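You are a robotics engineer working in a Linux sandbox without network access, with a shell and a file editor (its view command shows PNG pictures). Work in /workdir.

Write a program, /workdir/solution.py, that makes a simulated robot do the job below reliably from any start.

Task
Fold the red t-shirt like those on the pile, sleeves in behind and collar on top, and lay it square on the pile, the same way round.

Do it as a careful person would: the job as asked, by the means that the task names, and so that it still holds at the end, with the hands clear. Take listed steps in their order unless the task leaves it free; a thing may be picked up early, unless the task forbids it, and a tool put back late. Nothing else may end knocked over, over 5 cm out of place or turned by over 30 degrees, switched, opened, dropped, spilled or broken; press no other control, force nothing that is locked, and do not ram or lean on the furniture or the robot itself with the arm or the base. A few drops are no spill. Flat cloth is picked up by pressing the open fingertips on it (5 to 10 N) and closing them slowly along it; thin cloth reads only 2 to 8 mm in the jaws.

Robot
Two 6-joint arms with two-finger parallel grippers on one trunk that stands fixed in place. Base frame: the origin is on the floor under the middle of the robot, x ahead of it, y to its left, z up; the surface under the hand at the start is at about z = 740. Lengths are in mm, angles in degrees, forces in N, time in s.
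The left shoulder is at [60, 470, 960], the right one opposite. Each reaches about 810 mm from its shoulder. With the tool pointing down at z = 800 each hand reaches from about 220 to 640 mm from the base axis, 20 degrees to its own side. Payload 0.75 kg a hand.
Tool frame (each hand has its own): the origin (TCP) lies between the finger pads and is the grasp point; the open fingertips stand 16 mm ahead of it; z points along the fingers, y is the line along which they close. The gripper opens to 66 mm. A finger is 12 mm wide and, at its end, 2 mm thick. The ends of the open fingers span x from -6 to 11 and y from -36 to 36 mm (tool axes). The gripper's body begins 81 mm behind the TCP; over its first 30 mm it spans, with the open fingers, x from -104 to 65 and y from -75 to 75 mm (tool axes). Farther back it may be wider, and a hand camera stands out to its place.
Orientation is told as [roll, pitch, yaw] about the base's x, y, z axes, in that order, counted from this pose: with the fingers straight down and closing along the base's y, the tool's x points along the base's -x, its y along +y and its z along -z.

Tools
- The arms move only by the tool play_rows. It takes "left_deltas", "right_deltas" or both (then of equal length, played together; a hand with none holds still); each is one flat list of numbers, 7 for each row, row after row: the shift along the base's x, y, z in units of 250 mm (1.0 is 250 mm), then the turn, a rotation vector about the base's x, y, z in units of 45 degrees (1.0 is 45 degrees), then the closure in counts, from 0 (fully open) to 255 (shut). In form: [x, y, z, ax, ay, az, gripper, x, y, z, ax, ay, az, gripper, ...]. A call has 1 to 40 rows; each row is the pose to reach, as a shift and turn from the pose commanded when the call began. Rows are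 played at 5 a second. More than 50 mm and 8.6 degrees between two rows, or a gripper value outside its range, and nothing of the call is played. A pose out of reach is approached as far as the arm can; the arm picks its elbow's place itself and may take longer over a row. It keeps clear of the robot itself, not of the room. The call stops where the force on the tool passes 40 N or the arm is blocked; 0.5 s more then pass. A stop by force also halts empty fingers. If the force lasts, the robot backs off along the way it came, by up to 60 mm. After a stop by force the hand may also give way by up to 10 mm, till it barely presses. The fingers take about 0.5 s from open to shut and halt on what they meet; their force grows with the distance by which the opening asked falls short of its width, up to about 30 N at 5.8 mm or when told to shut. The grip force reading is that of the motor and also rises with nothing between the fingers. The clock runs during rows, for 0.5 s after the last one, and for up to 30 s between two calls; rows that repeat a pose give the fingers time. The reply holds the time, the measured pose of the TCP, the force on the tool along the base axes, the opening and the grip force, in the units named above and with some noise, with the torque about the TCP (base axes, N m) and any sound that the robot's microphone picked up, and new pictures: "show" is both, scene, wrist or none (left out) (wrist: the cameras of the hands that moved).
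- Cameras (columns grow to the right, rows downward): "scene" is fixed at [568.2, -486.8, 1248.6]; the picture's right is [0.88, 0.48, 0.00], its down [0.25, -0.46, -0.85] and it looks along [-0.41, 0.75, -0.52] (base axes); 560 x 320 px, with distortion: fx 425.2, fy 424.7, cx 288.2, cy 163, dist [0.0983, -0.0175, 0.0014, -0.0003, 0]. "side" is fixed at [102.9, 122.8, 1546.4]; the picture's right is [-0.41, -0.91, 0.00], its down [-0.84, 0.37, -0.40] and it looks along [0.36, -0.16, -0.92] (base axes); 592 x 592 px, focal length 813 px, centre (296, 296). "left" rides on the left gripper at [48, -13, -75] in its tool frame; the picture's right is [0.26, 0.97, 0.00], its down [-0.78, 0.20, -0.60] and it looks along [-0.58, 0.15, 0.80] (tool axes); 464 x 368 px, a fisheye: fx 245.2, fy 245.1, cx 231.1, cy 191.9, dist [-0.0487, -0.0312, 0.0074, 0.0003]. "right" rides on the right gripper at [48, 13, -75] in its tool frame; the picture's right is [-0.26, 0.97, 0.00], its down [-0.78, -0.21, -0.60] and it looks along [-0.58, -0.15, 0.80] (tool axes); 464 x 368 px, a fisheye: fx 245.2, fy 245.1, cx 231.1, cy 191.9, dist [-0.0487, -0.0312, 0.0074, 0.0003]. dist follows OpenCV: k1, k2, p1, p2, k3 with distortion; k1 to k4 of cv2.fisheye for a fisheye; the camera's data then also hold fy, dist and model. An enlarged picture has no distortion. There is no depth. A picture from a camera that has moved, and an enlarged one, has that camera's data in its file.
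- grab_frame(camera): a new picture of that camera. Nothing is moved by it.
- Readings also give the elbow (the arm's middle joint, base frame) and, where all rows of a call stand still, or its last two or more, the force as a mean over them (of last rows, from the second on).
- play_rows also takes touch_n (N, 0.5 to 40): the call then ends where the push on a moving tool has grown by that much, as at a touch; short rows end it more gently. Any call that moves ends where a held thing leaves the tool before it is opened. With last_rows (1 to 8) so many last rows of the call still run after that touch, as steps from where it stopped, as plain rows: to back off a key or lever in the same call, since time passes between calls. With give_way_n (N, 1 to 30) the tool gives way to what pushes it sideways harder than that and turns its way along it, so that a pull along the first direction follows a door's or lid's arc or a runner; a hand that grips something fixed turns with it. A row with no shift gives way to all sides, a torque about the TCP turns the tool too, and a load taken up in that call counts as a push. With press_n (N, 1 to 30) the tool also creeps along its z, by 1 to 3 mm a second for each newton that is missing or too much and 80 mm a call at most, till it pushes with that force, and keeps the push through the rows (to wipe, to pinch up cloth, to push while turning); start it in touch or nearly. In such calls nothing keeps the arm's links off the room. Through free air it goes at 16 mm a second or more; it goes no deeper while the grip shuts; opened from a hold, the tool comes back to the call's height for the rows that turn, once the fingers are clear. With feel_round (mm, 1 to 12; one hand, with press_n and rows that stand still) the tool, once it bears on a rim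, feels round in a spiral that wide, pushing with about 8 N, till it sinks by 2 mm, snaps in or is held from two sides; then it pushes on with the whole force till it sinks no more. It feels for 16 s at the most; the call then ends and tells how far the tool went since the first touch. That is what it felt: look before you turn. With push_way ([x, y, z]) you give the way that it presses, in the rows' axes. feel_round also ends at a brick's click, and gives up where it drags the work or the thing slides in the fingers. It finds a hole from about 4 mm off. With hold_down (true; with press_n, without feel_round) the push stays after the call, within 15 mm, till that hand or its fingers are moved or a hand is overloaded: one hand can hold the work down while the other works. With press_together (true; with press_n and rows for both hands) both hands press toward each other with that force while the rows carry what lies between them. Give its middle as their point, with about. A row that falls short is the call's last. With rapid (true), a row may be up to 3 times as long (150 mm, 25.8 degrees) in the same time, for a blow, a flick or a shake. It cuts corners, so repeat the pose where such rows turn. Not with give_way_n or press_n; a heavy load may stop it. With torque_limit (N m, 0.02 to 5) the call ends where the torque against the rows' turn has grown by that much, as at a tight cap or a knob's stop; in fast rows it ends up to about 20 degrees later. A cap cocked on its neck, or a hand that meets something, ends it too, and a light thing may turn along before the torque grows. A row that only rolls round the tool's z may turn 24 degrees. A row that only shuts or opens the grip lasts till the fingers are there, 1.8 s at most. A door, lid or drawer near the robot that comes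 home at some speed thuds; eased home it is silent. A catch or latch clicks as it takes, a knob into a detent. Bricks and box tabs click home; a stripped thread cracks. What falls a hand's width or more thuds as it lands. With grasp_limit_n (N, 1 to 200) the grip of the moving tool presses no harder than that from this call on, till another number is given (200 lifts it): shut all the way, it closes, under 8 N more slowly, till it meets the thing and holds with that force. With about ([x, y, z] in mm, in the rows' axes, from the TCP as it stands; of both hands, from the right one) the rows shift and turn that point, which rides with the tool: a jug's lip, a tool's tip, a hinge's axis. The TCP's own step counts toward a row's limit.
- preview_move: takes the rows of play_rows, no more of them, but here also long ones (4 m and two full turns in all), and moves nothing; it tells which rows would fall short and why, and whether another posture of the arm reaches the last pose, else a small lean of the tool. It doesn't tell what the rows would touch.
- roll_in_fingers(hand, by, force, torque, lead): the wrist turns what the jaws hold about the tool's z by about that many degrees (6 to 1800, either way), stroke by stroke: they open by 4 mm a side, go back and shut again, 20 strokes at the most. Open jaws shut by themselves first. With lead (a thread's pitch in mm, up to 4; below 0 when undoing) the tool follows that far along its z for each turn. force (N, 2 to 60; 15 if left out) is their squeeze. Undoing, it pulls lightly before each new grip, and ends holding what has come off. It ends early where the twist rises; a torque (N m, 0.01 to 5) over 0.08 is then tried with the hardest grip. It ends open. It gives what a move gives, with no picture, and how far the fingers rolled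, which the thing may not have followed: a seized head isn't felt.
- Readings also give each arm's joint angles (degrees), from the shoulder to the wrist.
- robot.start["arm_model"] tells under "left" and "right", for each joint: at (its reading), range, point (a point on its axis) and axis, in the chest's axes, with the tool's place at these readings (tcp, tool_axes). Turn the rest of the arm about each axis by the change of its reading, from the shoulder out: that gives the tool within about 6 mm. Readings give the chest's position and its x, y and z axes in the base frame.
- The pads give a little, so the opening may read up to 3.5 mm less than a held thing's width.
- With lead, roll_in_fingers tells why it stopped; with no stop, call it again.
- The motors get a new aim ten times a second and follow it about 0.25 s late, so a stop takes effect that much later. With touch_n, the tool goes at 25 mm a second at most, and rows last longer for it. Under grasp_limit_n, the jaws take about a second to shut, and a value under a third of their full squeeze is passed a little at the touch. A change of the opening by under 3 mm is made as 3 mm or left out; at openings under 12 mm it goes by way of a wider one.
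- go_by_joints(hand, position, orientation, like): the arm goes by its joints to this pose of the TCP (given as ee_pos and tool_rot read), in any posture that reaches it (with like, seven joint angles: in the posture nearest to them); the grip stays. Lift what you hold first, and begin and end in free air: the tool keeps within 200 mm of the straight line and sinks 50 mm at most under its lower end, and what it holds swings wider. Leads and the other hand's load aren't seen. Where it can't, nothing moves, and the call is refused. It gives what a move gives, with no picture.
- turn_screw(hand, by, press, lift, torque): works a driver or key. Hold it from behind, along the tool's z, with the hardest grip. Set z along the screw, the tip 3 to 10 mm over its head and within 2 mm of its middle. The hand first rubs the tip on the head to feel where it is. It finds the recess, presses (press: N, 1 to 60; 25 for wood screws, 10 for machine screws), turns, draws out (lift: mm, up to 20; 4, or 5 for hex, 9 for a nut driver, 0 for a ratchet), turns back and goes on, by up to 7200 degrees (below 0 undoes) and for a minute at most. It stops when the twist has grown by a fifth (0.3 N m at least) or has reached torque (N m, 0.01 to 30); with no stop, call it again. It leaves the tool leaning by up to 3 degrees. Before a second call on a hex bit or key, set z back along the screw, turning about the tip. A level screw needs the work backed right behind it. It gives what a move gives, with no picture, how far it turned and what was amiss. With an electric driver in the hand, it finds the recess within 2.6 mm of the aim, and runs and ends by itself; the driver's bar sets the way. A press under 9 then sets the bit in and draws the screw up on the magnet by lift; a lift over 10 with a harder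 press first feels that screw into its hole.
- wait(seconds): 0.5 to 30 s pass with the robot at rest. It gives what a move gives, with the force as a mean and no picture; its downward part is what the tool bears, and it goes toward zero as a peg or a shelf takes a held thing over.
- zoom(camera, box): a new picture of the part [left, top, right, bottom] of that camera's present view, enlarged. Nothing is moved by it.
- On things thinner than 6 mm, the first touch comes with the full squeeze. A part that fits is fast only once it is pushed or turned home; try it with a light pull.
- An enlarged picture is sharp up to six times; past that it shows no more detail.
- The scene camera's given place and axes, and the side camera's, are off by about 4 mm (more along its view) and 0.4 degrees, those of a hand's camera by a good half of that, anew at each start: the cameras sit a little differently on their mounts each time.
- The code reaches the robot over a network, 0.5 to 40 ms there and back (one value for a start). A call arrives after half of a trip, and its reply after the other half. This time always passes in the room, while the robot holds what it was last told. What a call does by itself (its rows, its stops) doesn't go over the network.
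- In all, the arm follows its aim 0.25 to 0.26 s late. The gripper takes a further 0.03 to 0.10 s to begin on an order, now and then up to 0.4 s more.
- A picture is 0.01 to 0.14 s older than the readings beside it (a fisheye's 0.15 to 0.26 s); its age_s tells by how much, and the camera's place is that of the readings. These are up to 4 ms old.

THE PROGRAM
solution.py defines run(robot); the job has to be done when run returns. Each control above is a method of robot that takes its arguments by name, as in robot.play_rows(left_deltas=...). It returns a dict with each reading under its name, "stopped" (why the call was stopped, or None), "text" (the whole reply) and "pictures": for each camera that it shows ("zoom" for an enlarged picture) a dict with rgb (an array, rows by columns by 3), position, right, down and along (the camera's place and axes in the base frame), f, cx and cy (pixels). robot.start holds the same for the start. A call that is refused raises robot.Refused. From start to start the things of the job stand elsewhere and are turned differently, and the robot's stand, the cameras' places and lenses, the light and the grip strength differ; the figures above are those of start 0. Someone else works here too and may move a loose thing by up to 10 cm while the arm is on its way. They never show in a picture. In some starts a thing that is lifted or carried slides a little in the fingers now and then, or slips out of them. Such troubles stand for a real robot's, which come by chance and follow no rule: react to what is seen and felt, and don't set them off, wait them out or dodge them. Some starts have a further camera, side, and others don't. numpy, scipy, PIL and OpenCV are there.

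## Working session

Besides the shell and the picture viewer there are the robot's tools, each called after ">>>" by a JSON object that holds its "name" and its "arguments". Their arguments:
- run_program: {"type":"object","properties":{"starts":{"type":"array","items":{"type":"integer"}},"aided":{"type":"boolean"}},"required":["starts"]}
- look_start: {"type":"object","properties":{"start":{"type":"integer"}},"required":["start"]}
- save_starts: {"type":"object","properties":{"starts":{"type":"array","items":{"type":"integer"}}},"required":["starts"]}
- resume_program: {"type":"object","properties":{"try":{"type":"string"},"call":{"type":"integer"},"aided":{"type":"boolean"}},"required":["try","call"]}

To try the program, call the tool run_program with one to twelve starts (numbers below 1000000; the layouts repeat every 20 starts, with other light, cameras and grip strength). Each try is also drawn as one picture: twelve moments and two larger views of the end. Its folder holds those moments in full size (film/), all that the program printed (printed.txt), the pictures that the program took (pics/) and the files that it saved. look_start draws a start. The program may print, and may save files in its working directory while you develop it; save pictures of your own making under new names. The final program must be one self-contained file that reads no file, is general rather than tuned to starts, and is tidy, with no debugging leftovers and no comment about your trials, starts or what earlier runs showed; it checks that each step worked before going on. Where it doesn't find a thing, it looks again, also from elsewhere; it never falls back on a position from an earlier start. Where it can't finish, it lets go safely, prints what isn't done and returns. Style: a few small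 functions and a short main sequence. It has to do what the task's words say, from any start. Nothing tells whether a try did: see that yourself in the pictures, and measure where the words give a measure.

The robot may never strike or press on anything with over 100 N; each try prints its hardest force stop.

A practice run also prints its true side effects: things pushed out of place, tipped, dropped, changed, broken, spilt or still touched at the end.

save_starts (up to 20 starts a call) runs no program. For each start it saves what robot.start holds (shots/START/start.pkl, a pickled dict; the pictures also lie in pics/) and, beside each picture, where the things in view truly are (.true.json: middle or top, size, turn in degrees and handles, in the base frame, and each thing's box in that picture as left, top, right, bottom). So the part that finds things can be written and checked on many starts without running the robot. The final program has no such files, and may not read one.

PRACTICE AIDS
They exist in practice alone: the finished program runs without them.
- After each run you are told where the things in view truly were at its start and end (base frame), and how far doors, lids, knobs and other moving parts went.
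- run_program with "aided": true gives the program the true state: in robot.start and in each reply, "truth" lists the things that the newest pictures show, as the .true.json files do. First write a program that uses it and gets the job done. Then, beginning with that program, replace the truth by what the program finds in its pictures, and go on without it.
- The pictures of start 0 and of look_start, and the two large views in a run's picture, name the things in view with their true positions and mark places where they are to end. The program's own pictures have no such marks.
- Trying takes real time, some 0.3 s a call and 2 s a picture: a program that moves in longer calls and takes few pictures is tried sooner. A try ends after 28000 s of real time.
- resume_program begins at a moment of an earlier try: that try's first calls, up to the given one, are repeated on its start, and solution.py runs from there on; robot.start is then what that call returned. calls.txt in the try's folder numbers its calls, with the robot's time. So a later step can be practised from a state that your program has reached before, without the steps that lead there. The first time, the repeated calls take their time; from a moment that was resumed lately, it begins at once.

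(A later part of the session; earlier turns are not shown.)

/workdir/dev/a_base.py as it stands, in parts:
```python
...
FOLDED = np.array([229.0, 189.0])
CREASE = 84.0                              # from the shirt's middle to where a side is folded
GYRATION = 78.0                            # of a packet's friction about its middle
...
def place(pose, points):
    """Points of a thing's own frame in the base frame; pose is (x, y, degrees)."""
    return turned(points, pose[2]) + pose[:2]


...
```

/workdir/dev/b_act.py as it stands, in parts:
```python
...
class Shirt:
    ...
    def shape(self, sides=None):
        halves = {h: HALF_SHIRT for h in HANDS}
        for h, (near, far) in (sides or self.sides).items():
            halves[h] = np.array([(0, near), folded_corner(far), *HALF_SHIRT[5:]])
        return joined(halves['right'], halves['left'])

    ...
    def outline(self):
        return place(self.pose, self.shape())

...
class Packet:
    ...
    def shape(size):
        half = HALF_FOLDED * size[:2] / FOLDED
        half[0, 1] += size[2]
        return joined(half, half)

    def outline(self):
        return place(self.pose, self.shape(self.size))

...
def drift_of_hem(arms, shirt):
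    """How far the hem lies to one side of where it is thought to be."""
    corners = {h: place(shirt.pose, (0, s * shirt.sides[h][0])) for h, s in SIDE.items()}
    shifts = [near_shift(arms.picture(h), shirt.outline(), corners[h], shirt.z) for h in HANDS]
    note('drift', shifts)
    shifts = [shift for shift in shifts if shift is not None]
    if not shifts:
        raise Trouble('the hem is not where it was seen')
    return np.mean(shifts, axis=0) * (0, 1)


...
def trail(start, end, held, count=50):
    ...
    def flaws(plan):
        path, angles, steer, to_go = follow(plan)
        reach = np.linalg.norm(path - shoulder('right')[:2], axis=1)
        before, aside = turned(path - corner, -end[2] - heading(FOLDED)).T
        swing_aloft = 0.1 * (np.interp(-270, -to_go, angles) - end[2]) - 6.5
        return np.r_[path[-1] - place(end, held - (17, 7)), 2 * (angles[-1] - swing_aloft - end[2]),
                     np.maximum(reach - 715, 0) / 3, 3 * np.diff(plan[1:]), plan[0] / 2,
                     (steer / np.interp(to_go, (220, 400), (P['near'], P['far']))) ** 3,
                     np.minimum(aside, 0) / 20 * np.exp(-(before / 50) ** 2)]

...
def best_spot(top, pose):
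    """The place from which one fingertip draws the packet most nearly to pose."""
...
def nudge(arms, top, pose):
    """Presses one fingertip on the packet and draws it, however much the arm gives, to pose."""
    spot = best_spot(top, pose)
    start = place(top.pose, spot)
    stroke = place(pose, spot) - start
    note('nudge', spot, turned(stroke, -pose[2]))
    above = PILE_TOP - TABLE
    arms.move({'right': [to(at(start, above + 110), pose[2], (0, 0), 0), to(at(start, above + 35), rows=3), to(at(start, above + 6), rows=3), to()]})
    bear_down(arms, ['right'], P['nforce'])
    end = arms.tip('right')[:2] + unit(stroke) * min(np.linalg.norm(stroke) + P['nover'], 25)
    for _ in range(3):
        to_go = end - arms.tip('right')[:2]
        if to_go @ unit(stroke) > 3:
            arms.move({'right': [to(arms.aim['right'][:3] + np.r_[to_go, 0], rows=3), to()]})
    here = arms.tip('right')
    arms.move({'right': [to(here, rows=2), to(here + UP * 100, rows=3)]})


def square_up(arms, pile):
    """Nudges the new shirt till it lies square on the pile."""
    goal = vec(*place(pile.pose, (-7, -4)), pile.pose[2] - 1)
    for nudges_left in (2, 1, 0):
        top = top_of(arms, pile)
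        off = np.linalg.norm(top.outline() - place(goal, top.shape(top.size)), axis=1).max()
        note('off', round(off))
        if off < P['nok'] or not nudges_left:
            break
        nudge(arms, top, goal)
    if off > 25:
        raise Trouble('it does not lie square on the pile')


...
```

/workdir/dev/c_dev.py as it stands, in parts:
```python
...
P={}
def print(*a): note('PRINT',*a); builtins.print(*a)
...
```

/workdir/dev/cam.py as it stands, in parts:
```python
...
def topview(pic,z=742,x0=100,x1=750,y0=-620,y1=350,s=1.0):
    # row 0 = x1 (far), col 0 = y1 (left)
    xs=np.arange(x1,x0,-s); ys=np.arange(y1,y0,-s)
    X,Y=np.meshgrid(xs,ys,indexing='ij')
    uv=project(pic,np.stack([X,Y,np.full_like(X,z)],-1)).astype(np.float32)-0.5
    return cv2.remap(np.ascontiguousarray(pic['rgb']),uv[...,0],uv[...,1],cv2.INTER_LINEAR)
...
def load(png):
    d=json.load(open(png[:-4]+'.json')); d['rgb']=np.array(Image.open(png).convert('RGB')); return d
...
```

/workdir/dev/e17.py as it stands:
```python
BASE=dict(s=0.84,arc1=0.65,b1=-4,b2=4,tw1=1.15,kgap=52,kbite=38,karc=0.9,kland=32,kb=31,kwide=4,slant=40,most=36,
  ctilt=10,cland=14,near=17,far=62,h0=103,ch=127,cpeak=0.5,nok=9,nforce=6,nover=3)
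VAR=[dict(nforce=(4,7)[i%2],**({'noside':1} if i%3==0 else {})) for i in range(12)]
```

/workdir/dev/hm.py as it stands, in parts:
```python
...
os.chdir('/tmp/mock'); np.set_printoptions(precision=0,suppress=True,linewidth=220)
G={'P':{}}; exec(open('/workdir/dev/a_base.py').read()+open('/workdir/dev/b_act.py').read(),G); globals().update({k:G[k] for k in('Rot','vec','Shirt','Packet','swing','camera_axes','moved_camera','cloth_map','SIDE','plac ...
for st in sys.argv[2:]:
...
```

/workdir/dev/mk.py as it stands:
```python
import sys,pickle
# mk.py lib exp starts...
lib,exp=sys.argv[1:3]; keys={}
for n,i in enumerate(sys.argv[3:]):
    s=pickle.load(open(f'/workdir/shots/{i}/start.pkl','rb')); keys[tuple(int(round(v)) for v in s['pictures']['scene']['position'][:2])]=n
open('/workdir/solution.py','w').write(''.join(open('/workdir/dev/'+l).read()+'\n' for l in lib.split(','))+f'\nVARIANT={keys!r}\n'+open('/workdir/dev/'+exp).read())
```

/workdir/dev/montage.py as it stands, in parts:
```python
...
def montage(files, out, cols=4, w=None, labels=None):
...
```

```bash
cd /workdir/dev; cat > sh.py <<'EOF'
import re,glob,ast,sys,numpy as np
np.set_printoptions(precision=0,suppress=True,linewidth=250,sign=' ')
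def rot(v,a): c,s=np.cos(np.radians(a)),np.sin(np.radians(a)); return np.asarray(v,float)@np.array([[c,s],[-s,c]])
top=lambda l: np.array([*ast.literal_eval(re.search(r'\[.*\]',l)[0])[:2],float(l.split()[-2])])
def own(r):
    C=np.array(r['corners'])[:,:2]; n=np.array(r['neck'][:2]); m=C.mean(0); a=np.degrees(np.arctan2(*(n-m)[::-1]))
    c=rot(C-m,-a); o=np.argsort(np.arctan2(c[:,1],c[:,0])); RR,FR,FL,RL=C[o]
    a=np.degrees(np.arctan2(*(RL-RR)[::-1]))-90; m=(RR+RL)/2
    f=lambda p: rot(np.array(p)[...,:2]-m,-a)
    h=f(r['own_corners'][:2]).mean(0); 
    return np.r_[np.linalg.norm(RL-RR),f(FR),f(FL),f(n),h, f(FL)[1]-f(FR)[1], f(n)[1]-h[1]]
A=[]
for run in sys.argv[1:]:
  for d in sorted(glob.glob(f'/workdir/runs/{run}_start*')):
    L=open(d+'/log.txt').read().split('\n'); t=[i for i,l in enumerate(L) if l.startswith('tow')]
    if not t: continue
    t=t[-1]; ps=[i for i in range(t,len(L)) if L[i].startswith('pile')]
    if not ps: continue
    R=[ast.literal_eval(l[9:]) for l in L[:t] if l.startswith('TRUE red')]; R=[r for r in R if r['lies_open']<0.34 and abs(r['neck'][0]-r['own_corners'][0][0])<120]
    r=ast.literal_eval([l for l in L[ps[0]:] if l.startswith('TRUE red')][0][9:])
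    a=np.array([own(R[0]),own(R[-1]),own(r)]); A.append(a); print(run,d.split('start')[-1].rjust(3),str(a[0]).replace('.',''),str(a[2]).replace('.',''))
A=np.array(A); print('rearW FRx FRy FLx FLy nx ny hx hy W n-h'); print(A.mean(0)); print(A.std(0))
EOF
python3 sh.py 020 021 022
```

```text
020  14 [189 190 -97 182  97 207   8 181  -5 194  13] [183 196 -92 196  96 204  -6 189  -4 188  -2]
020  18 [191 200 -91 190  98 208  -2 189   5 189  -7] [ 183  193 -108  199  104  205   -6  196   10  212  -16]
020  22 [187 197 -88 188 102 208   9 188   6 190   3] [179 199 -99 195 101 209  -2 194  -1 200  -1]
020  23 [190 191 -93 182 110 180 -16 184   7 204 -22] [ 182  193 -101  187  112  203  -24  193   13  213  -37]
020  24 [177 193 -93 194  93 205  -1 195   8 186  -9] [172 198 -95 209  95 200   6 204   3 190   3]
020  27 [177 200 -93 192  93 202  -2 192   3 186  -5] [172 205 -93 199  99 198   1 201   2 192  -0]
020  28 [189 211 -83 216  81 218  -6 179  -8 164   2] [ 180  200 -110  195  107  210    9  181   -6  217   16]
020  29 [188 198 -99 205  93 194  14 199  -3 192  17] [177 201 -98 213  99 192  14 204   1 197  13]
020  30 [178 206 -77 201  86 208  -0 188  10 163 -10] [ 173  194 -104  201   90  205  -14  192   -6  194   -8]
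020  31 [189 188 -96 190  96 204  -2 188   5 193  -7] [ 183  191 -100  204   94  200   -5  198    4  193  -10]
020  32 [179 217 -73 174 105 219  -4 179   3 177  -6] [169 209 -94 213  79 217 -11 179   2 173 -13]
020  37 [177 198 -84 194  93 205   2 188  11 177  -9] [173 198 -93 213  80 195  -3 199  -3 173   0]
021  14 [166 214 -57 212  78 215   6 180   9 135  -3] [158 212 -88 212  75 216  -5 185   3 163  -8]
021  18 [178 203 -76 191  95 205   2 184   8 171  -7] [ 167  190 -102  200   92  204   -3  189    7  195  -10]
021  22 [164 208 -84 184  93 210   9 171   6 177   2] [175 199 -89 184 107 203   5 174  18 196 -13]
021  23 [178 212 -79 183  96 211  -8 186  10 176 -18] [ 170  203 -100  190   98  207  -18  191    7  199  -25]
021  24 [186 210 -90 208  83 213  -3 180   4 172  -6] [ 177  202 -104  205   81  213   -7  186    5  185  -12]
021  27 [188 211 -68 199  95 209  17 179  10 163   7] [ 179  199 -106  200   96  212   -1  183    3  202   -4]
021  28 [178 214 -87 200  74 213 -11 183  -5 161  -7] [170 210 -96 198 102 213 -11 188   1 198 -12]
021  29 [188 218 -74 198 107 221   9 178   3 181   6] [ 180  201 -106  199  106  211   -9  184   -1  212   -9]
021  30 [178 206 -81 204  87 208  -5 183   2 168  -8] [ 174  201 -104  201   98  212  -12  188   11  202  -22]
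021  31 [177 201 -88 195  86 203 -20 185   3 173 -22] [ 172  197 -101  200   86  204  -15  194    9  187  -23]
021  32 [186 213 -68 210  77 212   0 179   4 144  -4] [179 204 -95 188  97 211 -15 184   5 192 -19]
021  37 [178 202 -84 196  94 199  -5 195   6 178 -11] [ 172  191 -107  202   93  199  -12  199    4  200  -16]
022  13 [177 206 -76 192  96 205   6 185  10 172  -4] [174 197 -88 192 101 201  -4 191  12 189 -16]
022  20 [190 206 -84 206  75 212  -0 187   5 159  -5] [ 179  205 -106  194  101  210  -10  193    4  207  -14]
022  21 [187 200 -87 192  90 206  -2 180   8 178 -10] [ 178  201 -103  191  106  206   -6  188   15  209  -21]
022  25 [189 205 -84 190  90 205  -3 184  -3 174  -1] [ 180  198 -103  201   99  204   -6  194    6  202  -12]
022  26 [167 214 -65 204  83 205   7 185   9 148  -2] [160 209 -85 188 105 205   4 191  16 191 -12]
022  35 [177 204 -79 200  89 210  -0 186   9 168  -9] [174 199 -99 197 101 207  -9 194  10 200 -19]
022  39 [167 196 -88 197  86 207 -10 191   2 174 -12] [ 164  195 -103  198   90  206  -18  197    0  193  -18]
022  50 [177 201 -90 200  96 206   4 191  11 185  -7] [ 167  187 -113  199  105  203  -10  198   11  218  -21]
022  52 [176 198 -74 192  93 200  10 188   3 168   7] [170 191 -89 200  96 204  -4 194   2 185  -6]
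022  55 [178 203 -85 193  93 208   0 186   4 178  -3] [ 169  192 -107  197   98  205   -9  191    5  204  -14]
022  57 [178 203 -80 195  93 204  -4 193   8 174 -12] [ 171  194 -109  201   91  203  -13  197    2  200  -16]
022  59 [164 207 -63 184 102 202   1 183  13 165 -12] [170 196 -91 185 102 200 -10 185  14 193 -23]
rearW FRx FRy FLx FLy nx ny hx hy W n-h
[[ 180.  204.  -82.  195.   92.  207.    0.  185.    5.  174.   -5.]
 [ 177.  203.  -90.  200.   89.  210.   -2.  187.    1.  179.   -3.]
 [ 174.  199. -100.  199.   97.  205.   -7.  191.    5.  196.  -12.]]
[[  8.   7.  10.   9.   8.   7.   8.   6.   5.  14.   8.]
 [  7.   7.   8.   8.   8.   6.   7.   6.   5.  12.   8.]
 [  6.   6.   7.   8.   8.   6.   8.   7.   6.  12.  10.]]
```

```bash
cd /workdir/dev; cat > sd.py <<'EOF'
import re,glob,ast,sys,numpy as np
np.set_printoptions(precision=0,suppress=True,linewidth=250,sign=' ')
A=[]
for run in sys.argv[1:]:
  for d in sorted(glob.glob(f'/workdir/runs/{run}_start*')):
    L=open(d+'/log.txt').read().split('\n')
    i=[i for i,l in enumerate(L) if l.startswith('survey') and "'left'" in l and "'right'" in l][0]
    j=[k for k,l in enumerate(L) if l.startswith('survey') and "'left'" in l and "'right'" in l][-1]
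    a=[np.array(x.replace(',',' ').split(),float) for x in re.findall(r'\[([^\]]*)\]',L[j])]
    r=ast.literal_eval([l for l in L[j:] if l.startswith('TRUE red')][0][9:]); C=np.array(r['corners'])[:,:2]; C=C[np.argsort(C[:,0])]
    k=[k for k,l in enumerate(L) if k>j and l.startswith('survey') and 'None [' in l]
    b=[[np.array(x.split(),float) for x in re.findall(r'\[([^\]]*)\]',L[q])][1] for q in (k[0],k[-1])]
    v=np.r_[a[1],a[2],a[1][0]+a[2][0],a[1][1]+a[2][1],np.linalg.norm(C[0]-C[1]),np.linalg.norm(C[2]-C[3]),b[0],b[1]]; A.append(v); print(run,d.split('start')[-1].rjust(3),str(v).replace('.',''))
print('Rn Rf Ln Lf  Wn Wf  trueWn trueWf  size after collar, after turn'); A=np.array(A); print(A.mean(0)); print(A.std(0))
EOF
python3 sd.py 021 022; cat sv.py
```

```text
021  14 [  87   74   86   85  173  159  168  140  230  184    6  227  190    8]
021  18 [  98   75   80   89  179  164  176  145  218  194   13  217  193   10]
021  22 [  90   79   92   88  182  167  175  161  220  195    7  216  198    1]
021  23 [  91   85  102   75  193  160  193  153  222  196   10  218  198    6]
021  24 [  95   91   83   89  178  180  180  178  226  193    7  224  197    8]
021  27 [  96   82   93   89  188  171  185  170  219  213    3  220  212    4]
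021  28 [  87   92   83   78  170  170  159  154  218  194    9  224  193   13]
021  29 [ 92  74 102  84 194 159 194 159 228 211   2 225 216  -2]
021  30 [ 89  92  96  71 185 163 182 144 216 212  -2 223 207   2]
021  31 [  97   98   91   72  188  171  182  170  216  190   11  213  188    6]
021  32 [  96   72   98   79  195  151  192  150  224  192   11  222  205    5]
021  37 [  86   90   92   90  178  180  181  173  214  199    7  217  206    2]
022  13 [  84   93   80   81  164  174  160  163  222  193    6  221  198    8]
022  20 [  91   90   97   85  188  176  185  164  220  201   12  216  196   14]
022  21 [ 101  103   78   86  179  188  173  170  220  204    8  225  200    8]
022  25 [ 101   74   86   94  187  168  185  162  218  189   14  216  193   14]
022  26 [  86   79   94   80  180  159  178  150  221  192    8  221  197    6]
022  35 [  90   79   86   89  175  168  173  163  222  192    6  219  197    6]
022  39 [  90   81   85   78  175  159  172  155  222  185    8  220  192    8]
022  50 [  82   85   78   85  160  170  152  159  216  197    6  213  197    3]
022  52 [ 84  82  82  86 166 168 161 153 216 201   5 214 210  -2]
022  55 [  85   79   93   92  178  171  172  164  217  201    6  218  197    6]
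022  57 [  93   90   85   87  177  177  177  179  217  193    6  216  194    9]
022  59 [  87   88   92   71  179  160  176  153  215  181   11  215  182   11]
Rn Rf Ln Lf  Wn Wf  trueWn trueWf  size after collar, after turn
[  91.   84.   89.   84.  180.  168.  176.  160.  220.  196.    7.  219.  198.    6.]
[  5.   8.   7.   7.   9.   8.  11.  10.   4.   8.   4.   4.   8.   4.]
import sys,glob
from cam import *; from montage import montage
# rectified side (or left cam) views at each survey
run=sys.argv[1]; idx=[int(i) for i in sys.argv[2].split(',')]; cols=int(sys.argv[3]); w=int(sys.argv[4]); ims=[];L=[]
for st in sys.argv[5:]:
    d=f'/workdir/runs/{run}_start{st}/pics/'; fs=sorted(glob.glob(d+'*_side.png'))
    for i in idx:
        if i>=len(fs): ims.append(np.zeros((300,300,3),np.uint8)); L.append(''); continue
        ims.append(topview(load(fs[i]),z=748,x0=180,x1=680,y0=-230,y1=230,s=1.3)); L.append(f'{st} s{i}')
montage(ims,'/workdir/dev/m1.png',cols,w,L)
```

```bash
cd /workdir/dev; cat > pv.py <<'EOF'
import sys,glob,re,ast
from cam import *; from montage import montage
run=sys.argv[1]; ims=[];L=[]
for st in sys.argv[2:]:
    d=f'/workdir/runs/{run}_start{st}/'; fs=sorted(glob.glob(d+'pics/*_side.png'))
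    LL=open(d+'log.txt').read().split('\n'); S=[l for l in LL if l.startswith('survey')]
    k=[i for i,l in enumerate(S) if 'None [' in l]
    for i in (k[0],k[-1]):
        p=np.array(re.findall(r'\[([^\]]*)\]',S[i])[0].split(),float)
        ims.append(topview(load(fs[i]),z=755,x0=p[0]-140,x1=p[0]+140,y0=p[1]-140,y1=p[1]+140,s=1.3)); L.append(f'{st} s{i}')
montage(ims,'/workdir/dev/m1.png',6,300,L)
EOF
python3 pv.py 022 20 21 25 26 35 39 50 52 55 57 59 13
```

```text
(no output)
```

View /workdir/dev/m1.png

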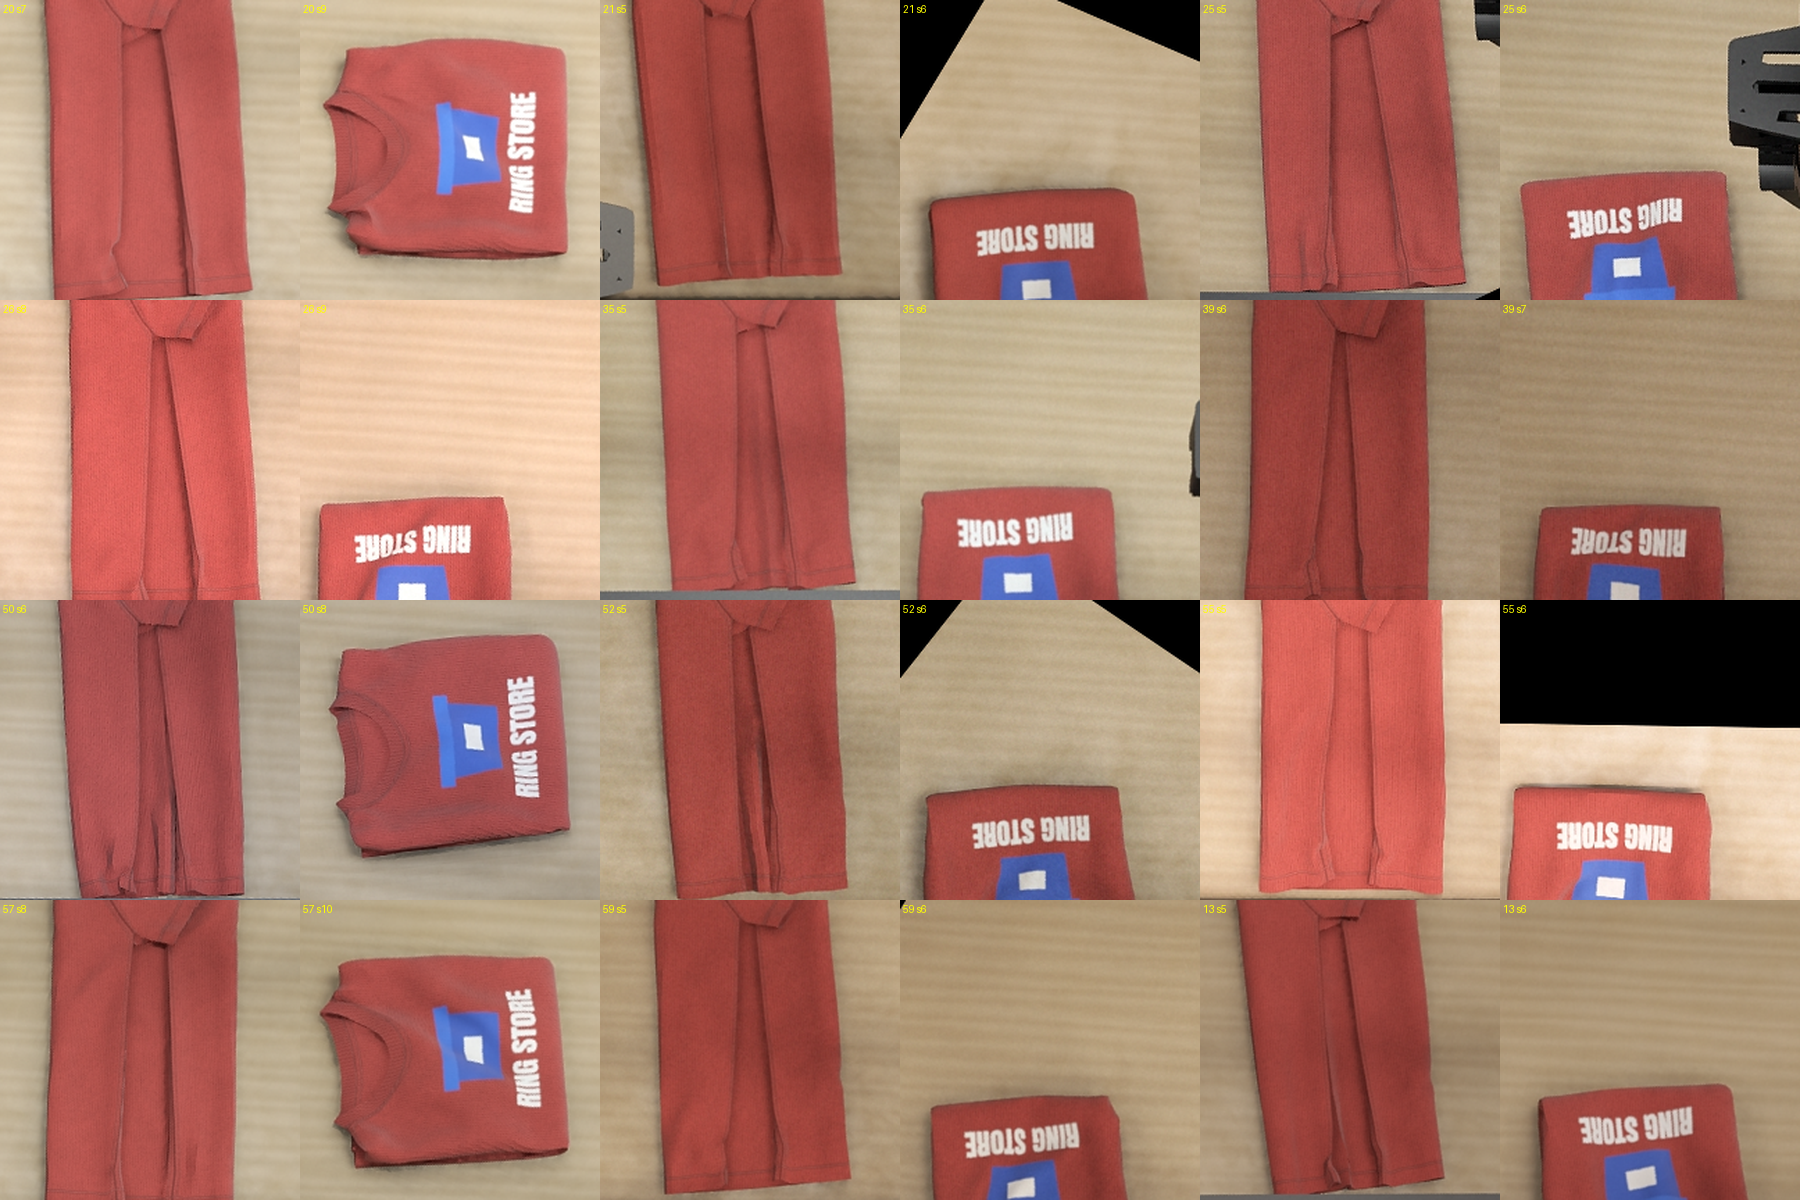

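```bash
cd /workdir/dev; sed -i 's/load(fs\[i\])/load(fs[i+1])/' pv.py; python3 pv.py 022 20 21 25 26 35 39 50 52 55 57 59 13
```

```text
(no output)
```

View /workdir/dev/m1.png

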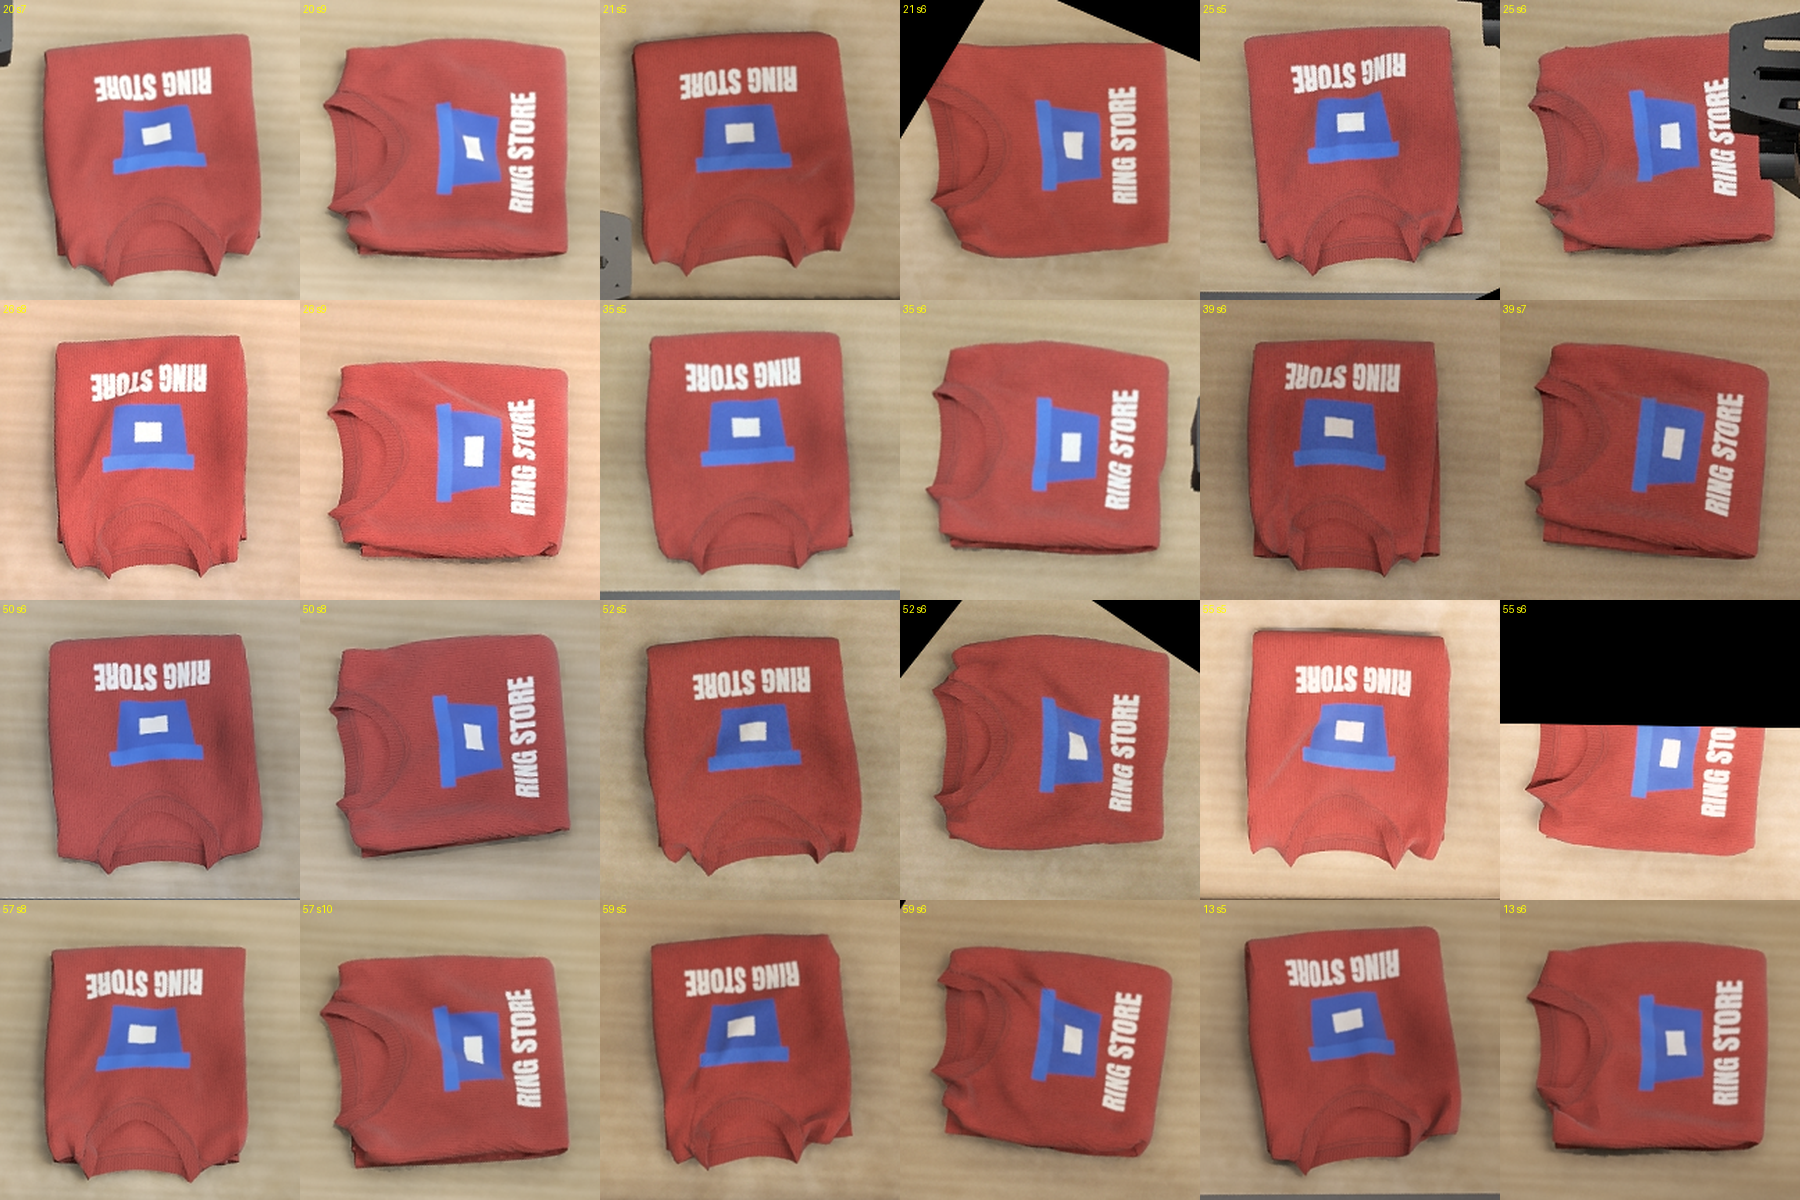

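```bash
cd /workdir/dev; cp b_act.py old_b22.py; cp a_base.py old_a22.py
python3 - <<'EOF'
s=open('a_base.py').read()
s=s.replace("CREASE = 84.0 ","CREASE = 81.0 ")
open('a_base.py','w').write(s)
s=open('b_act.py').read()
s=s.replace("    return np.mean(shifts, axis=0) * (0, 1)","    return np.mean(shifts, axis=0) * (0, 1) + (0, P['flap'])")
s=s.replace("held - (17, 7))","held - P['short'])")
s=s.replace('''    spot = best_spot(top, pose)
    start = place(top.pose, spot)
    stroke = place(pose, spot) - start
''','''    spot = best_spot(top, pose)
    start = place(top.pose, spot)
    stroke = place(pose, spot) - start
    if P['simple']:
        strays = place(pose, top.shape(top.size)) - top.outline()
        worst = np.argmax(np.linalg.norm(strays, axis=1))
        spot, stroke = top.shape(top.size)[worst] * (0.4, 0.55) + (10, 0), strays[worst]
        start = place(top.pose, spot)
''')
s=s.replace("P['nover'], 25)","P['nover'], 28)")
s=s.replace("(-7, -4)), pile.pose[2] - 1)","(-6, -3)), pile.pose[2] - 1)")
open('b_act.py','w').write(s)
open('e18.py','w').write('''BASE=dict(s=0.84,arc1=0.65,b1=-4,b2=4,tw1=1.15,kgap=52,kbite=38,karc=0.9,kland=32,kb=31,kwide=4,slant=40,most=36,
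  ctilt=10,cland=14,near=17,far=62,h0=103,ch=127,cpeak=0.5,nok=9,nforce=6,nover=9,flap=-4,short=(15,5),simple=0)
VAR=[dict(simple=int(i%3>0),nover=(9,6,6)[i%3],**({'noside':1} if i%4==1 else {})) for i in range(12)]
''')
EOF
cd ..; python3 dev/mk.py a_base.py,b_act.py,c_dev.py e18.py 0 1 2 3 4 5 6 7 8 9 10 11; cd dev; timeout 500 python3 mock.py 1 2>&1 | tail -3
```

```text
The shirt is folded and lies on the pile.
1 time 122 calls 92 pile [ 376. -444.    5.]
```

>>> {"name": "run_program", "arguments": {"starts": [0,1,2,3,4,5,6,7,8,9,10,11], "aided": true}}

```text
start 0: the program ran to its end; ended at 137 s after 95 calls; force stops 0; side effects: none; picture: runs/023_start0/film.png
truly, at the start (base frame, mm): red t-shirt middle [421.0, 0.0, 742.0], its own corners (two of the hem, then the upper outer ends) [[190.0, -167.0, 742.0], [190.0, 166.0, 742.0], [536.0, 252.0, 743.0], [536.0, -252.0, 743.0]], the middle of its top edge [624.0, 0.0, 742.0], 100% lying open; folded red t-shirt middle [411.0, -410.0, 792.0], turned -90.0 degrees; folded red t-shirt middle [419.0, -403.0, 771.0], turned -88.0 degrees; folded red t-shirt middle [411.0, -412.0, 750.0], turned -91.0 degrees
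truly, at the end (base frame, mm): red t-shirt middle [392.0, -414.0, 814.0], its own corners (two of the hem, then the upper outer ends) [[487.0, -395.0, 816.0], [485.0, -429.0, 813.0], [443.0, -389.0, 816.0], [409.0, -468.0, 817.0]], the middle of its top edge [498.0, -412.0, 810.0], 27% lying open; folded red t-shirt middle [404.0, -415.0, 792.0], turned -91.0 degrees; folded red t-shirt middle [419.0, -404.0, 771.0], turned -88.0 degrees; folded red t-shirt middle [411.0, -412.0, 750.0], turned -91.0 degrees
The shirt is folded and lies on the pile.

start 1: the program ran to its end; ended at 161 s after 122 calls; force stops 0; side effects: none; picture: runs/023_start1/film.png
truly, at the start (base frame, mm): red t-shirt middle [421.0, 0.0, 742.0], its own corners (two of the hem, then the upper outer ends) [[189.0, -167.0, 742.0], [190.0, 166.0, 742.0], [536.0, 252.0, 743.0], [536.0, -253.0, 743.0]], the middle of its top edge [624.0, 0.0, 742.0], 100% lying open; folded red t-shirt middle [376.0, -444.0, 792.0], turned -85.0 degrees; folded red t-shirt middle [383.0, -434.0, 771.0], turned -84.0 degrees; folded red t-shirt middle [378.0, -443.0, 750.0], turned -86.0 degrees
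truly, at the end (base frame, mm): red t-shirt middle [365.0, -451.0, 814.0], its own corners (two of the hem, then the upper outer ends) [[457.0, -436.0, 812.0], [448.0, -460.0, 816.0], [419.0, -389.0, 812.0], [399.0, -508.0, 818.0]], the middle of its top edge [470.0, -427.0, 805.0], 25% lying open; folded red t-shirt middle [372.0, -445.0, 792.0], turned -86.0 degrees; folded red t-shirt middle [383.0, -434.0, 771.0], turned -84.0 degrees; folded red t-shirt middle [378.0, -443.0, 750.0], turned -86.0 degrees
The shirt is folded and lies on the pile.

start 2: the program ran to its end; ended at 160 s after 114 calls; force stops 0; side effects: none; picture: runs/023_start2/film.png
truly, at the start (base frame, mm): red t-shirt middle [421.0, 0.0, 742.0], its own corners (two of the hem, then the upper outer ends) [[189.0, -167.0, 742.0], [190.0, 166.0, 742.0], [536.0, 252.0, 743.0], [536.0, -253.0, 743.0]], the middle of its top edge [624.0, 0.0, 742.0], 100% lying open; folded red t-shirt middle [305.0, -353.0, 792.0], turned -89.0 degrees; folded red t-shirt middle [312.0, -346.0, 771.0], turned -88.0 degrees; folded red t-shirt middle [305.0, -354.0, 750.0], turned -90.0 degrees
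truly, at the end (base frame, mm): red t-shirt middle [298.0, -359.0, 815.0], its own corners (two of the hem, then the upper outer ends) [[388.0, -347.0, 815.0], [388.0, -392.0, 816.0], [329.0, -327.0, 820.0], [321.0, -379.0, 820.0]], the middle of its top edge [400.0, -381.0, 807.0], 27% lying open; folded red t-shirt middle [300.0, -356.0, 792.0], turned -89.0 degrees; folded red t-shirt middle [312.0, -346.0, 771.0], turned -87.0 degrees; folded red t-shirt middle [305.0, -354.0, 750.0], turned -90.0 degrees
The shirt is folded and lies on the pile.

start 3: the program ran to its end; ended at 155 s after 107 calls; force stops 0; side effects: none; picture: runs/023_start3/film.png
truly, at the start (base frame, mm): red t-shirt middle [421.0, 0.0, 742.0], its own corners (two of the hem, then the upper outer ends) [[189.0, -167.0, 742.0], [190.0, 166.0, 742.0], [536.0, 252.0, 743.0], [536.0, -253.0, 743.0]], the middle of its top edge [624.0, 0.0, 742.0], 100% lying open; folded red t-shirt middle [430.0, -405.0, 792.0], turned -87.0 degrees; folded red t-shirt middle [437.0, -397.0, 771.0], turned -85.0 degrees; folded red t-shirt middle [432.0, -405.0, 750.0], turned -88.0 degrees
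truly, at the end (base frame, mm): red t-shirt middle [416.0, -401.0, 814.0], its own corners (two of the hem, then the upper outer ends) [[492.0, -368.0, 815.0], [499.0, -411.0, 816.0], [471.0, -356.0, 811.0], [447.0, -453.0, 818.0]], the middle of its top edge [524.0, -390.0, 804.0], 27% lying open; folded red t-shirt middle [418.0, -412.0, 792.0], turned -90.0 degrees; folded red t-shirt middle [437.0, -397.0, 771.0], turned -86.0 degrees; folded red t-shirt middle [432.0, -405.0, 750.0], turned -88.0 degrees
The shirt is folded and lies on the pile.

start 4: the program ran to its end; ended at 140 s after 99 calls; force stops 0; side effects: none; picture: runs/023_start4/film.png
truly, at the start (base frame, mm): red t-shirt middle [421.0, 0.0, 742.0], its own corners (two of the hem, then the upper outer ends) [[189.0, -167.0, 742.0], [190.0, 166.0, 742.0], [536.0, 252.0, 743.0], [536.0, -253.0, 743.0]], the middle of its top edge [624.0, 0.0, 742.0], 100% lying open; folded red t-shirt middle [390.0, -422.0, 792.0], turned -117.0 degrees; folded red t-shirt middle [395.0, -416.0, 771.0], turned -116.0 degrees; folded red t-shirt middle [387.0, -419.0, 750.0], turned -119.0 degrees
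truly, at the end (base frame, mm): red t-shirt middle [377.0, -418.0, 815.0], its own corners (two of the hem, then the upper outer ends) [[466.0, -449.0, 810.0], [451.0, -473.0, 812.0], [419.0, -420.0, 813.0], [376.0, -426.0, 818.0]], the middle of its top edge [459.0, -486.0, 805.0], 28% lying open; folded red t-shirt middle [386.0, -423.0, 792.0], turned -118.0 degrees; folded red t-shirt middle [395.0, -416.0, 771.0], turned -116.0 degrees; folded red t-shirt middle [387.0, -419.0, 750.0], turned -119.0 degrees
The shirt is folded and lies on the pile.

start 5: the program ran to its end; ended at 164 s after 131 calls; force stops 0; side effects: none; picture: runs/023_start5/film.png
truly, at the start (base frame, mm): red t-shirt middle [421.0, 0.0, 742.0], its own corners (two of the hem, then the upper outer ends) [[189.0, -167.0, 742.0], [190.0, 166.0, 742.0], [536.0, 252.0, 743.0], [536.0, -253.0, 743.0]], the middle of its top edge [624.0, 0.0, 742.0], 100% lying open; folded red t-shirt middle [390.0, -401.0, 792.0], turned -98.0 degrees; folded red t-shirt middle [396.0, -402.0, 771.0], turned -97.0 degrees; folded red t-shirt middle [389.0, -409.0, 750.0], turned -99.0 degrees
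truly, at the end (base frame, mm): red t-shirt middle [376.0, -397.0, 814.0], its own corners (two of the hem, then the upper outer ends) [[470.0, -362.0, 815.0], [455.0, -398.0, 818.0], [434.0, -375.0, 818.0], [410.0, -437.0, 821.0]], the middle of its top edge [480.0, -411.0, 804.0], 28% lying open; folded red t-shirt middle [382.0, -405.0, 792.0], turned -99.0 degrees; folded red t-shirt middle [395.0, -402.0, 771.0], turned -97.0 degrees; folded red t-shirt middle [389.0, -409.0, 750.0], turned -99.0 degrees
The shirt is folded and lies on the pile.

start 6: the program ran to its end; ended at 153 s after 105 calls; force stops 0; side effects: none; picture: runs/023_start6/film.png
truly, at the start (base frame, mm): red t-shirt middle [421.0, 0.0, 742.0], its own corners (two of the hem, then the upper outer ends) [[189.0, -167.0, 742.0], [190.0, 166.0, 742.0], [536.0, 252.0, 743.0], [536.0, -253.0, 743.0]], the middle of its top edge [624.0, 0.0, 742.0], 100% lying open; folded red t-shirt middle [348.0, -373.0, 792.0], turned -96.0 degrees; folded red t-shirt middle [353.0, -372.0, 771.0], turned -95.0 degrees; folded red t-shirt middle [347.0, -380.0, 750.0], turned -97.0 degrees
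truly, at the end (base frame, mm): red t-shirt middle [336.0, -371.0, 815.0], its own corners (two of the hem, then the upper outer ends) [[427.0, -370.0, 811.0], [420.0, -398.0, 813.0], [379.0, -361.0, 811.0], [366.0, -427.0, 816.0]], the middle of its top edge [443.0, -385.0, 804.0], 25% lying open; folded red t-shirt middle [338.0, -377.0, 792.0], turned -98.0 degrees; folded red t-shirt middle [353.0, -372.0, 771.0], turned -95.0 degrees; folded red t-shirt middle [347.0, -380.0, 750.0], turned -97.0 degrees
The shirt is folded and lies on the pile.

start 7: the program ran to its end; ended at 157 s after 103 calls; force stops 0; side effects: none; picture: runs/023_start7/film.png
truly, at the start (base frame, mm): red t-shirt middle [421.0, 0.0, 742.0], its own corners (two of the hem, then the upper outer ends) [[189.0, -167.0, 742.0], [190.0, 166.0, 742.0], [536.0, 252.0, 743.0], [536.0, -253.0, 743.0]], the middle of its top edge [624.0, 0.0, 742.0], 100% lying open; folded red t-shirt middle [404.0, -438.0, 792.0], turned -108.0 degrees; folded red t-shirt middle [409.0, -438.0, 771.0], turned -106.0 degrees; folded red t-shirt middle [402.0, -440.0, 750.0], turned -109.0 degrees
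truly, at the end (base frame, mm): red t-shirt middle [390.0, -433.0, 814.0], its own corners (two of the hem, then the upper outer ends) [[487.0, -429.0, 814.0], [462.0, -477.0, 819.0], [447.0, -408.0, 811.0], [410.0, -490.0, 819.0]], the middle of its top edge [495.0, -473.0, 804.0], 28% lying open; folded red t-shirt middle [398.0, -440.0, 792.0], turned -109.0 degrees; folded red t-shirt middle [409.0, -438.0, 771.0], turned -107.0 degrees; folded red t-shirt middle [402.0, -440.0, 750.0], turned -109.0 degrees
The shirt is folded and lies on the pile.

start 8: the program ran to its end; ended at 159 s after 105 calls; force stops 0; side effects: none; picture: runs/023_start8/film.png
truly, at the start (base frame, mm): red t-shirt middle [421.0, 0.0, 742.0], its own corners (two of the hem, then the upper outer ends) [[189.0, -167.0, 742.0], [190.0, 166.0, 742.0], [536.0, 252.0, 743.0], [536.0, -253.0, 743.0]], the middle of its top edge [624.0, 0.0, 742.0], 100% lying open; folded red t-shirt middle [355.0, -356.0, 792.0], turned -98.0 degrees; folded red t-shirt middle [361.0, -358.0, 771.0], turned -97.0 degrees; folded red t-shirt middle [354.0, -365.0, 750.0], turned -100.0 degrees
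truly, at the end (base frame, mm): red t-shirt middle [345.0, -353.0, 815.0], its own corners (two of the hem, then the upper outer ends) [[435.0, -348.0, 812.0], [427.0, -379.0, 812.0], [403.0, -319.0, 811.0], [381.0, -389.0, 816.0]], the middle of its top edge [451.0, -371.0, 804.0], 27% lying open; folded red t-shirt middle [344.0, -360.0, 792.0], turned -101.0 degrees; folded red t-shirt middle [360.0, -358.0, 771.0], turned -97.0 degrees; folded red t-shirt middle [354.0, -365.0, 750.0], turned -100.0 degrees
The shirt is folded and lies on the pile.

start 9: the program ran to its end; ended at 159 s after 121 calls; force stops 0; side effects: none; picture: runs/023_start9/film.png
truly, at the start (base frame, mm): red t-shirt middle [421.0, 0.0, 742.0], its own corners (two of the hem, then the upper outer ends) [[189.0, -167.0, 742.0], [190.0, 166.0, 742.0], [536.0, 252.0, 743.0], [536.0, -253.0, 743.0]], the middle of its top edge [624.0, 0.0, 742.0], 100% lying open; folded red t-shirt middle [342.0, -442.0, 792.0], turned -74.0 degrees; folded red t-shirt middle [347.0, -434.0, 771.0], turned -73.0 degrees
truly, at the end (base frame, mm): red t-shirt middle [338.0, -446.0, 813.0], its own corners (two of the hem, then the upper outer ends) [[418.0, -382.0, 811.0], [423.0, -457.0, 812.0], [382.0, -428.0, 810.0], [376.0, -458.0, 820.0]], the middle of its top edge [444.0, -416.0, 800.0], 30% lying open; folded red t-shirt middle [332.0, -453.0, 792.0], turned -77.0 degrees; folded red t-shirt middle [347.0, -434.0, 771.0], turned -73.0 degrees; folded red t-shirt middle [344.0, -439.0, 750.0], turned -76.0 degrees
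The shirt is folded and lies on the pile.

start 10: the program ran to its end; ended at 157 s after 111 calls; force stops 0; side effects: none; picture: runs/023_start10/film.png
truly, at the start (base frame, mm): red t-shirt middle [421.0, 0.0, 742.0], its own corners (two of the hem, then the upper outer ends) [[190.0, -167.0, 742.0], [190.0, 166.0, 742.0], [536.0, 252.0, 743.0], [536.0, -252.0, 743.0]], the middle of its top edge [624.0, 0.0, 742.0], 100% lying open; folded red t-shirt middle [383.0, -409.0, 792.0], turned -120.0 degrees; folded red t-shirt middle [388.0, -403.0, 771.0], turned -118.0 degrees; folded red t-shirt middle [380.0, -406.0, 750.0], turned -121.0 degrees
truly, at the end (base frame, mm): red t-shirt middle [374.0, -405.0, 815.0], its own corners (two of the hem, then the upper outer ends) [[454.0, -422.0, 812.0], [433.0, -461.0, 812.0], [407.0, -390.0, 823.0], [381.0, -423.0, 829.0]], the middle of its top edge [472.0, -456.0, 803.0], 29% lying open; folded red t-shirt middle [368.0, -409.0, 792.0], turned -123.0 degrees; folded red t-shirt middle [388.0, -403.0, 771.0], turned -119.0 degrees; folded red t-shirt middle [380.0, -406.0, 750.0], turned -121.0 degrees
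The shirt is folded and lies on the pile.

start 11: the program ran to its end; ended at 167 s after 117 calls; force stops 0; side effects: none; picture: runs/023_start11/film.png
truly, at the start (base frame, mm): red t-shirt middle [421.0, 0.0, 742.0], its own corners (two of the hem, then the upper outer ends) [[190.0, -167.0, 742.0], [190.0, 166.0, 742.0], [536.0, 252.0, 743.0], [536.0, -252.0, 743.0]], the middle of its top edge [624.0, 0.0, 742.0], 100% lying open; folded red t-shirt middle [404.0, -440.0, 792.0], turned -63.0 degrees; folded red t-shirt middle [406.0, -437.0, 771.0], turned -62.0 degrees; folded red t-shirt middle [405.0, -446.0, 750.0], turned -64.0 degrees
truly, at the end (base frame, mm): red t-shirt middle [389.0, -449.0, 815.0], its own corners (two of the hem, then the upper outer ends) [[443.0, -380.0, 814.0], [476.0, -432.0, 813.0], [443.0, -417.0, 808.0], [429.0, -454.0, 819.0]], the middle of its top edge [494.0, -403.0, 804.0], 30% lying open; folded red t-shirt middle [401.0, -447.0, 792.0], turned -64.0 degrees; folded red t-shirt middle [406.0, -437.0, 771.0], turned -62.0 degrees; folded red t-shirt middle [405.0, -446.0, 750.0], turned -64.0 degrees
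The shirt is folded and lies on the pile.
```

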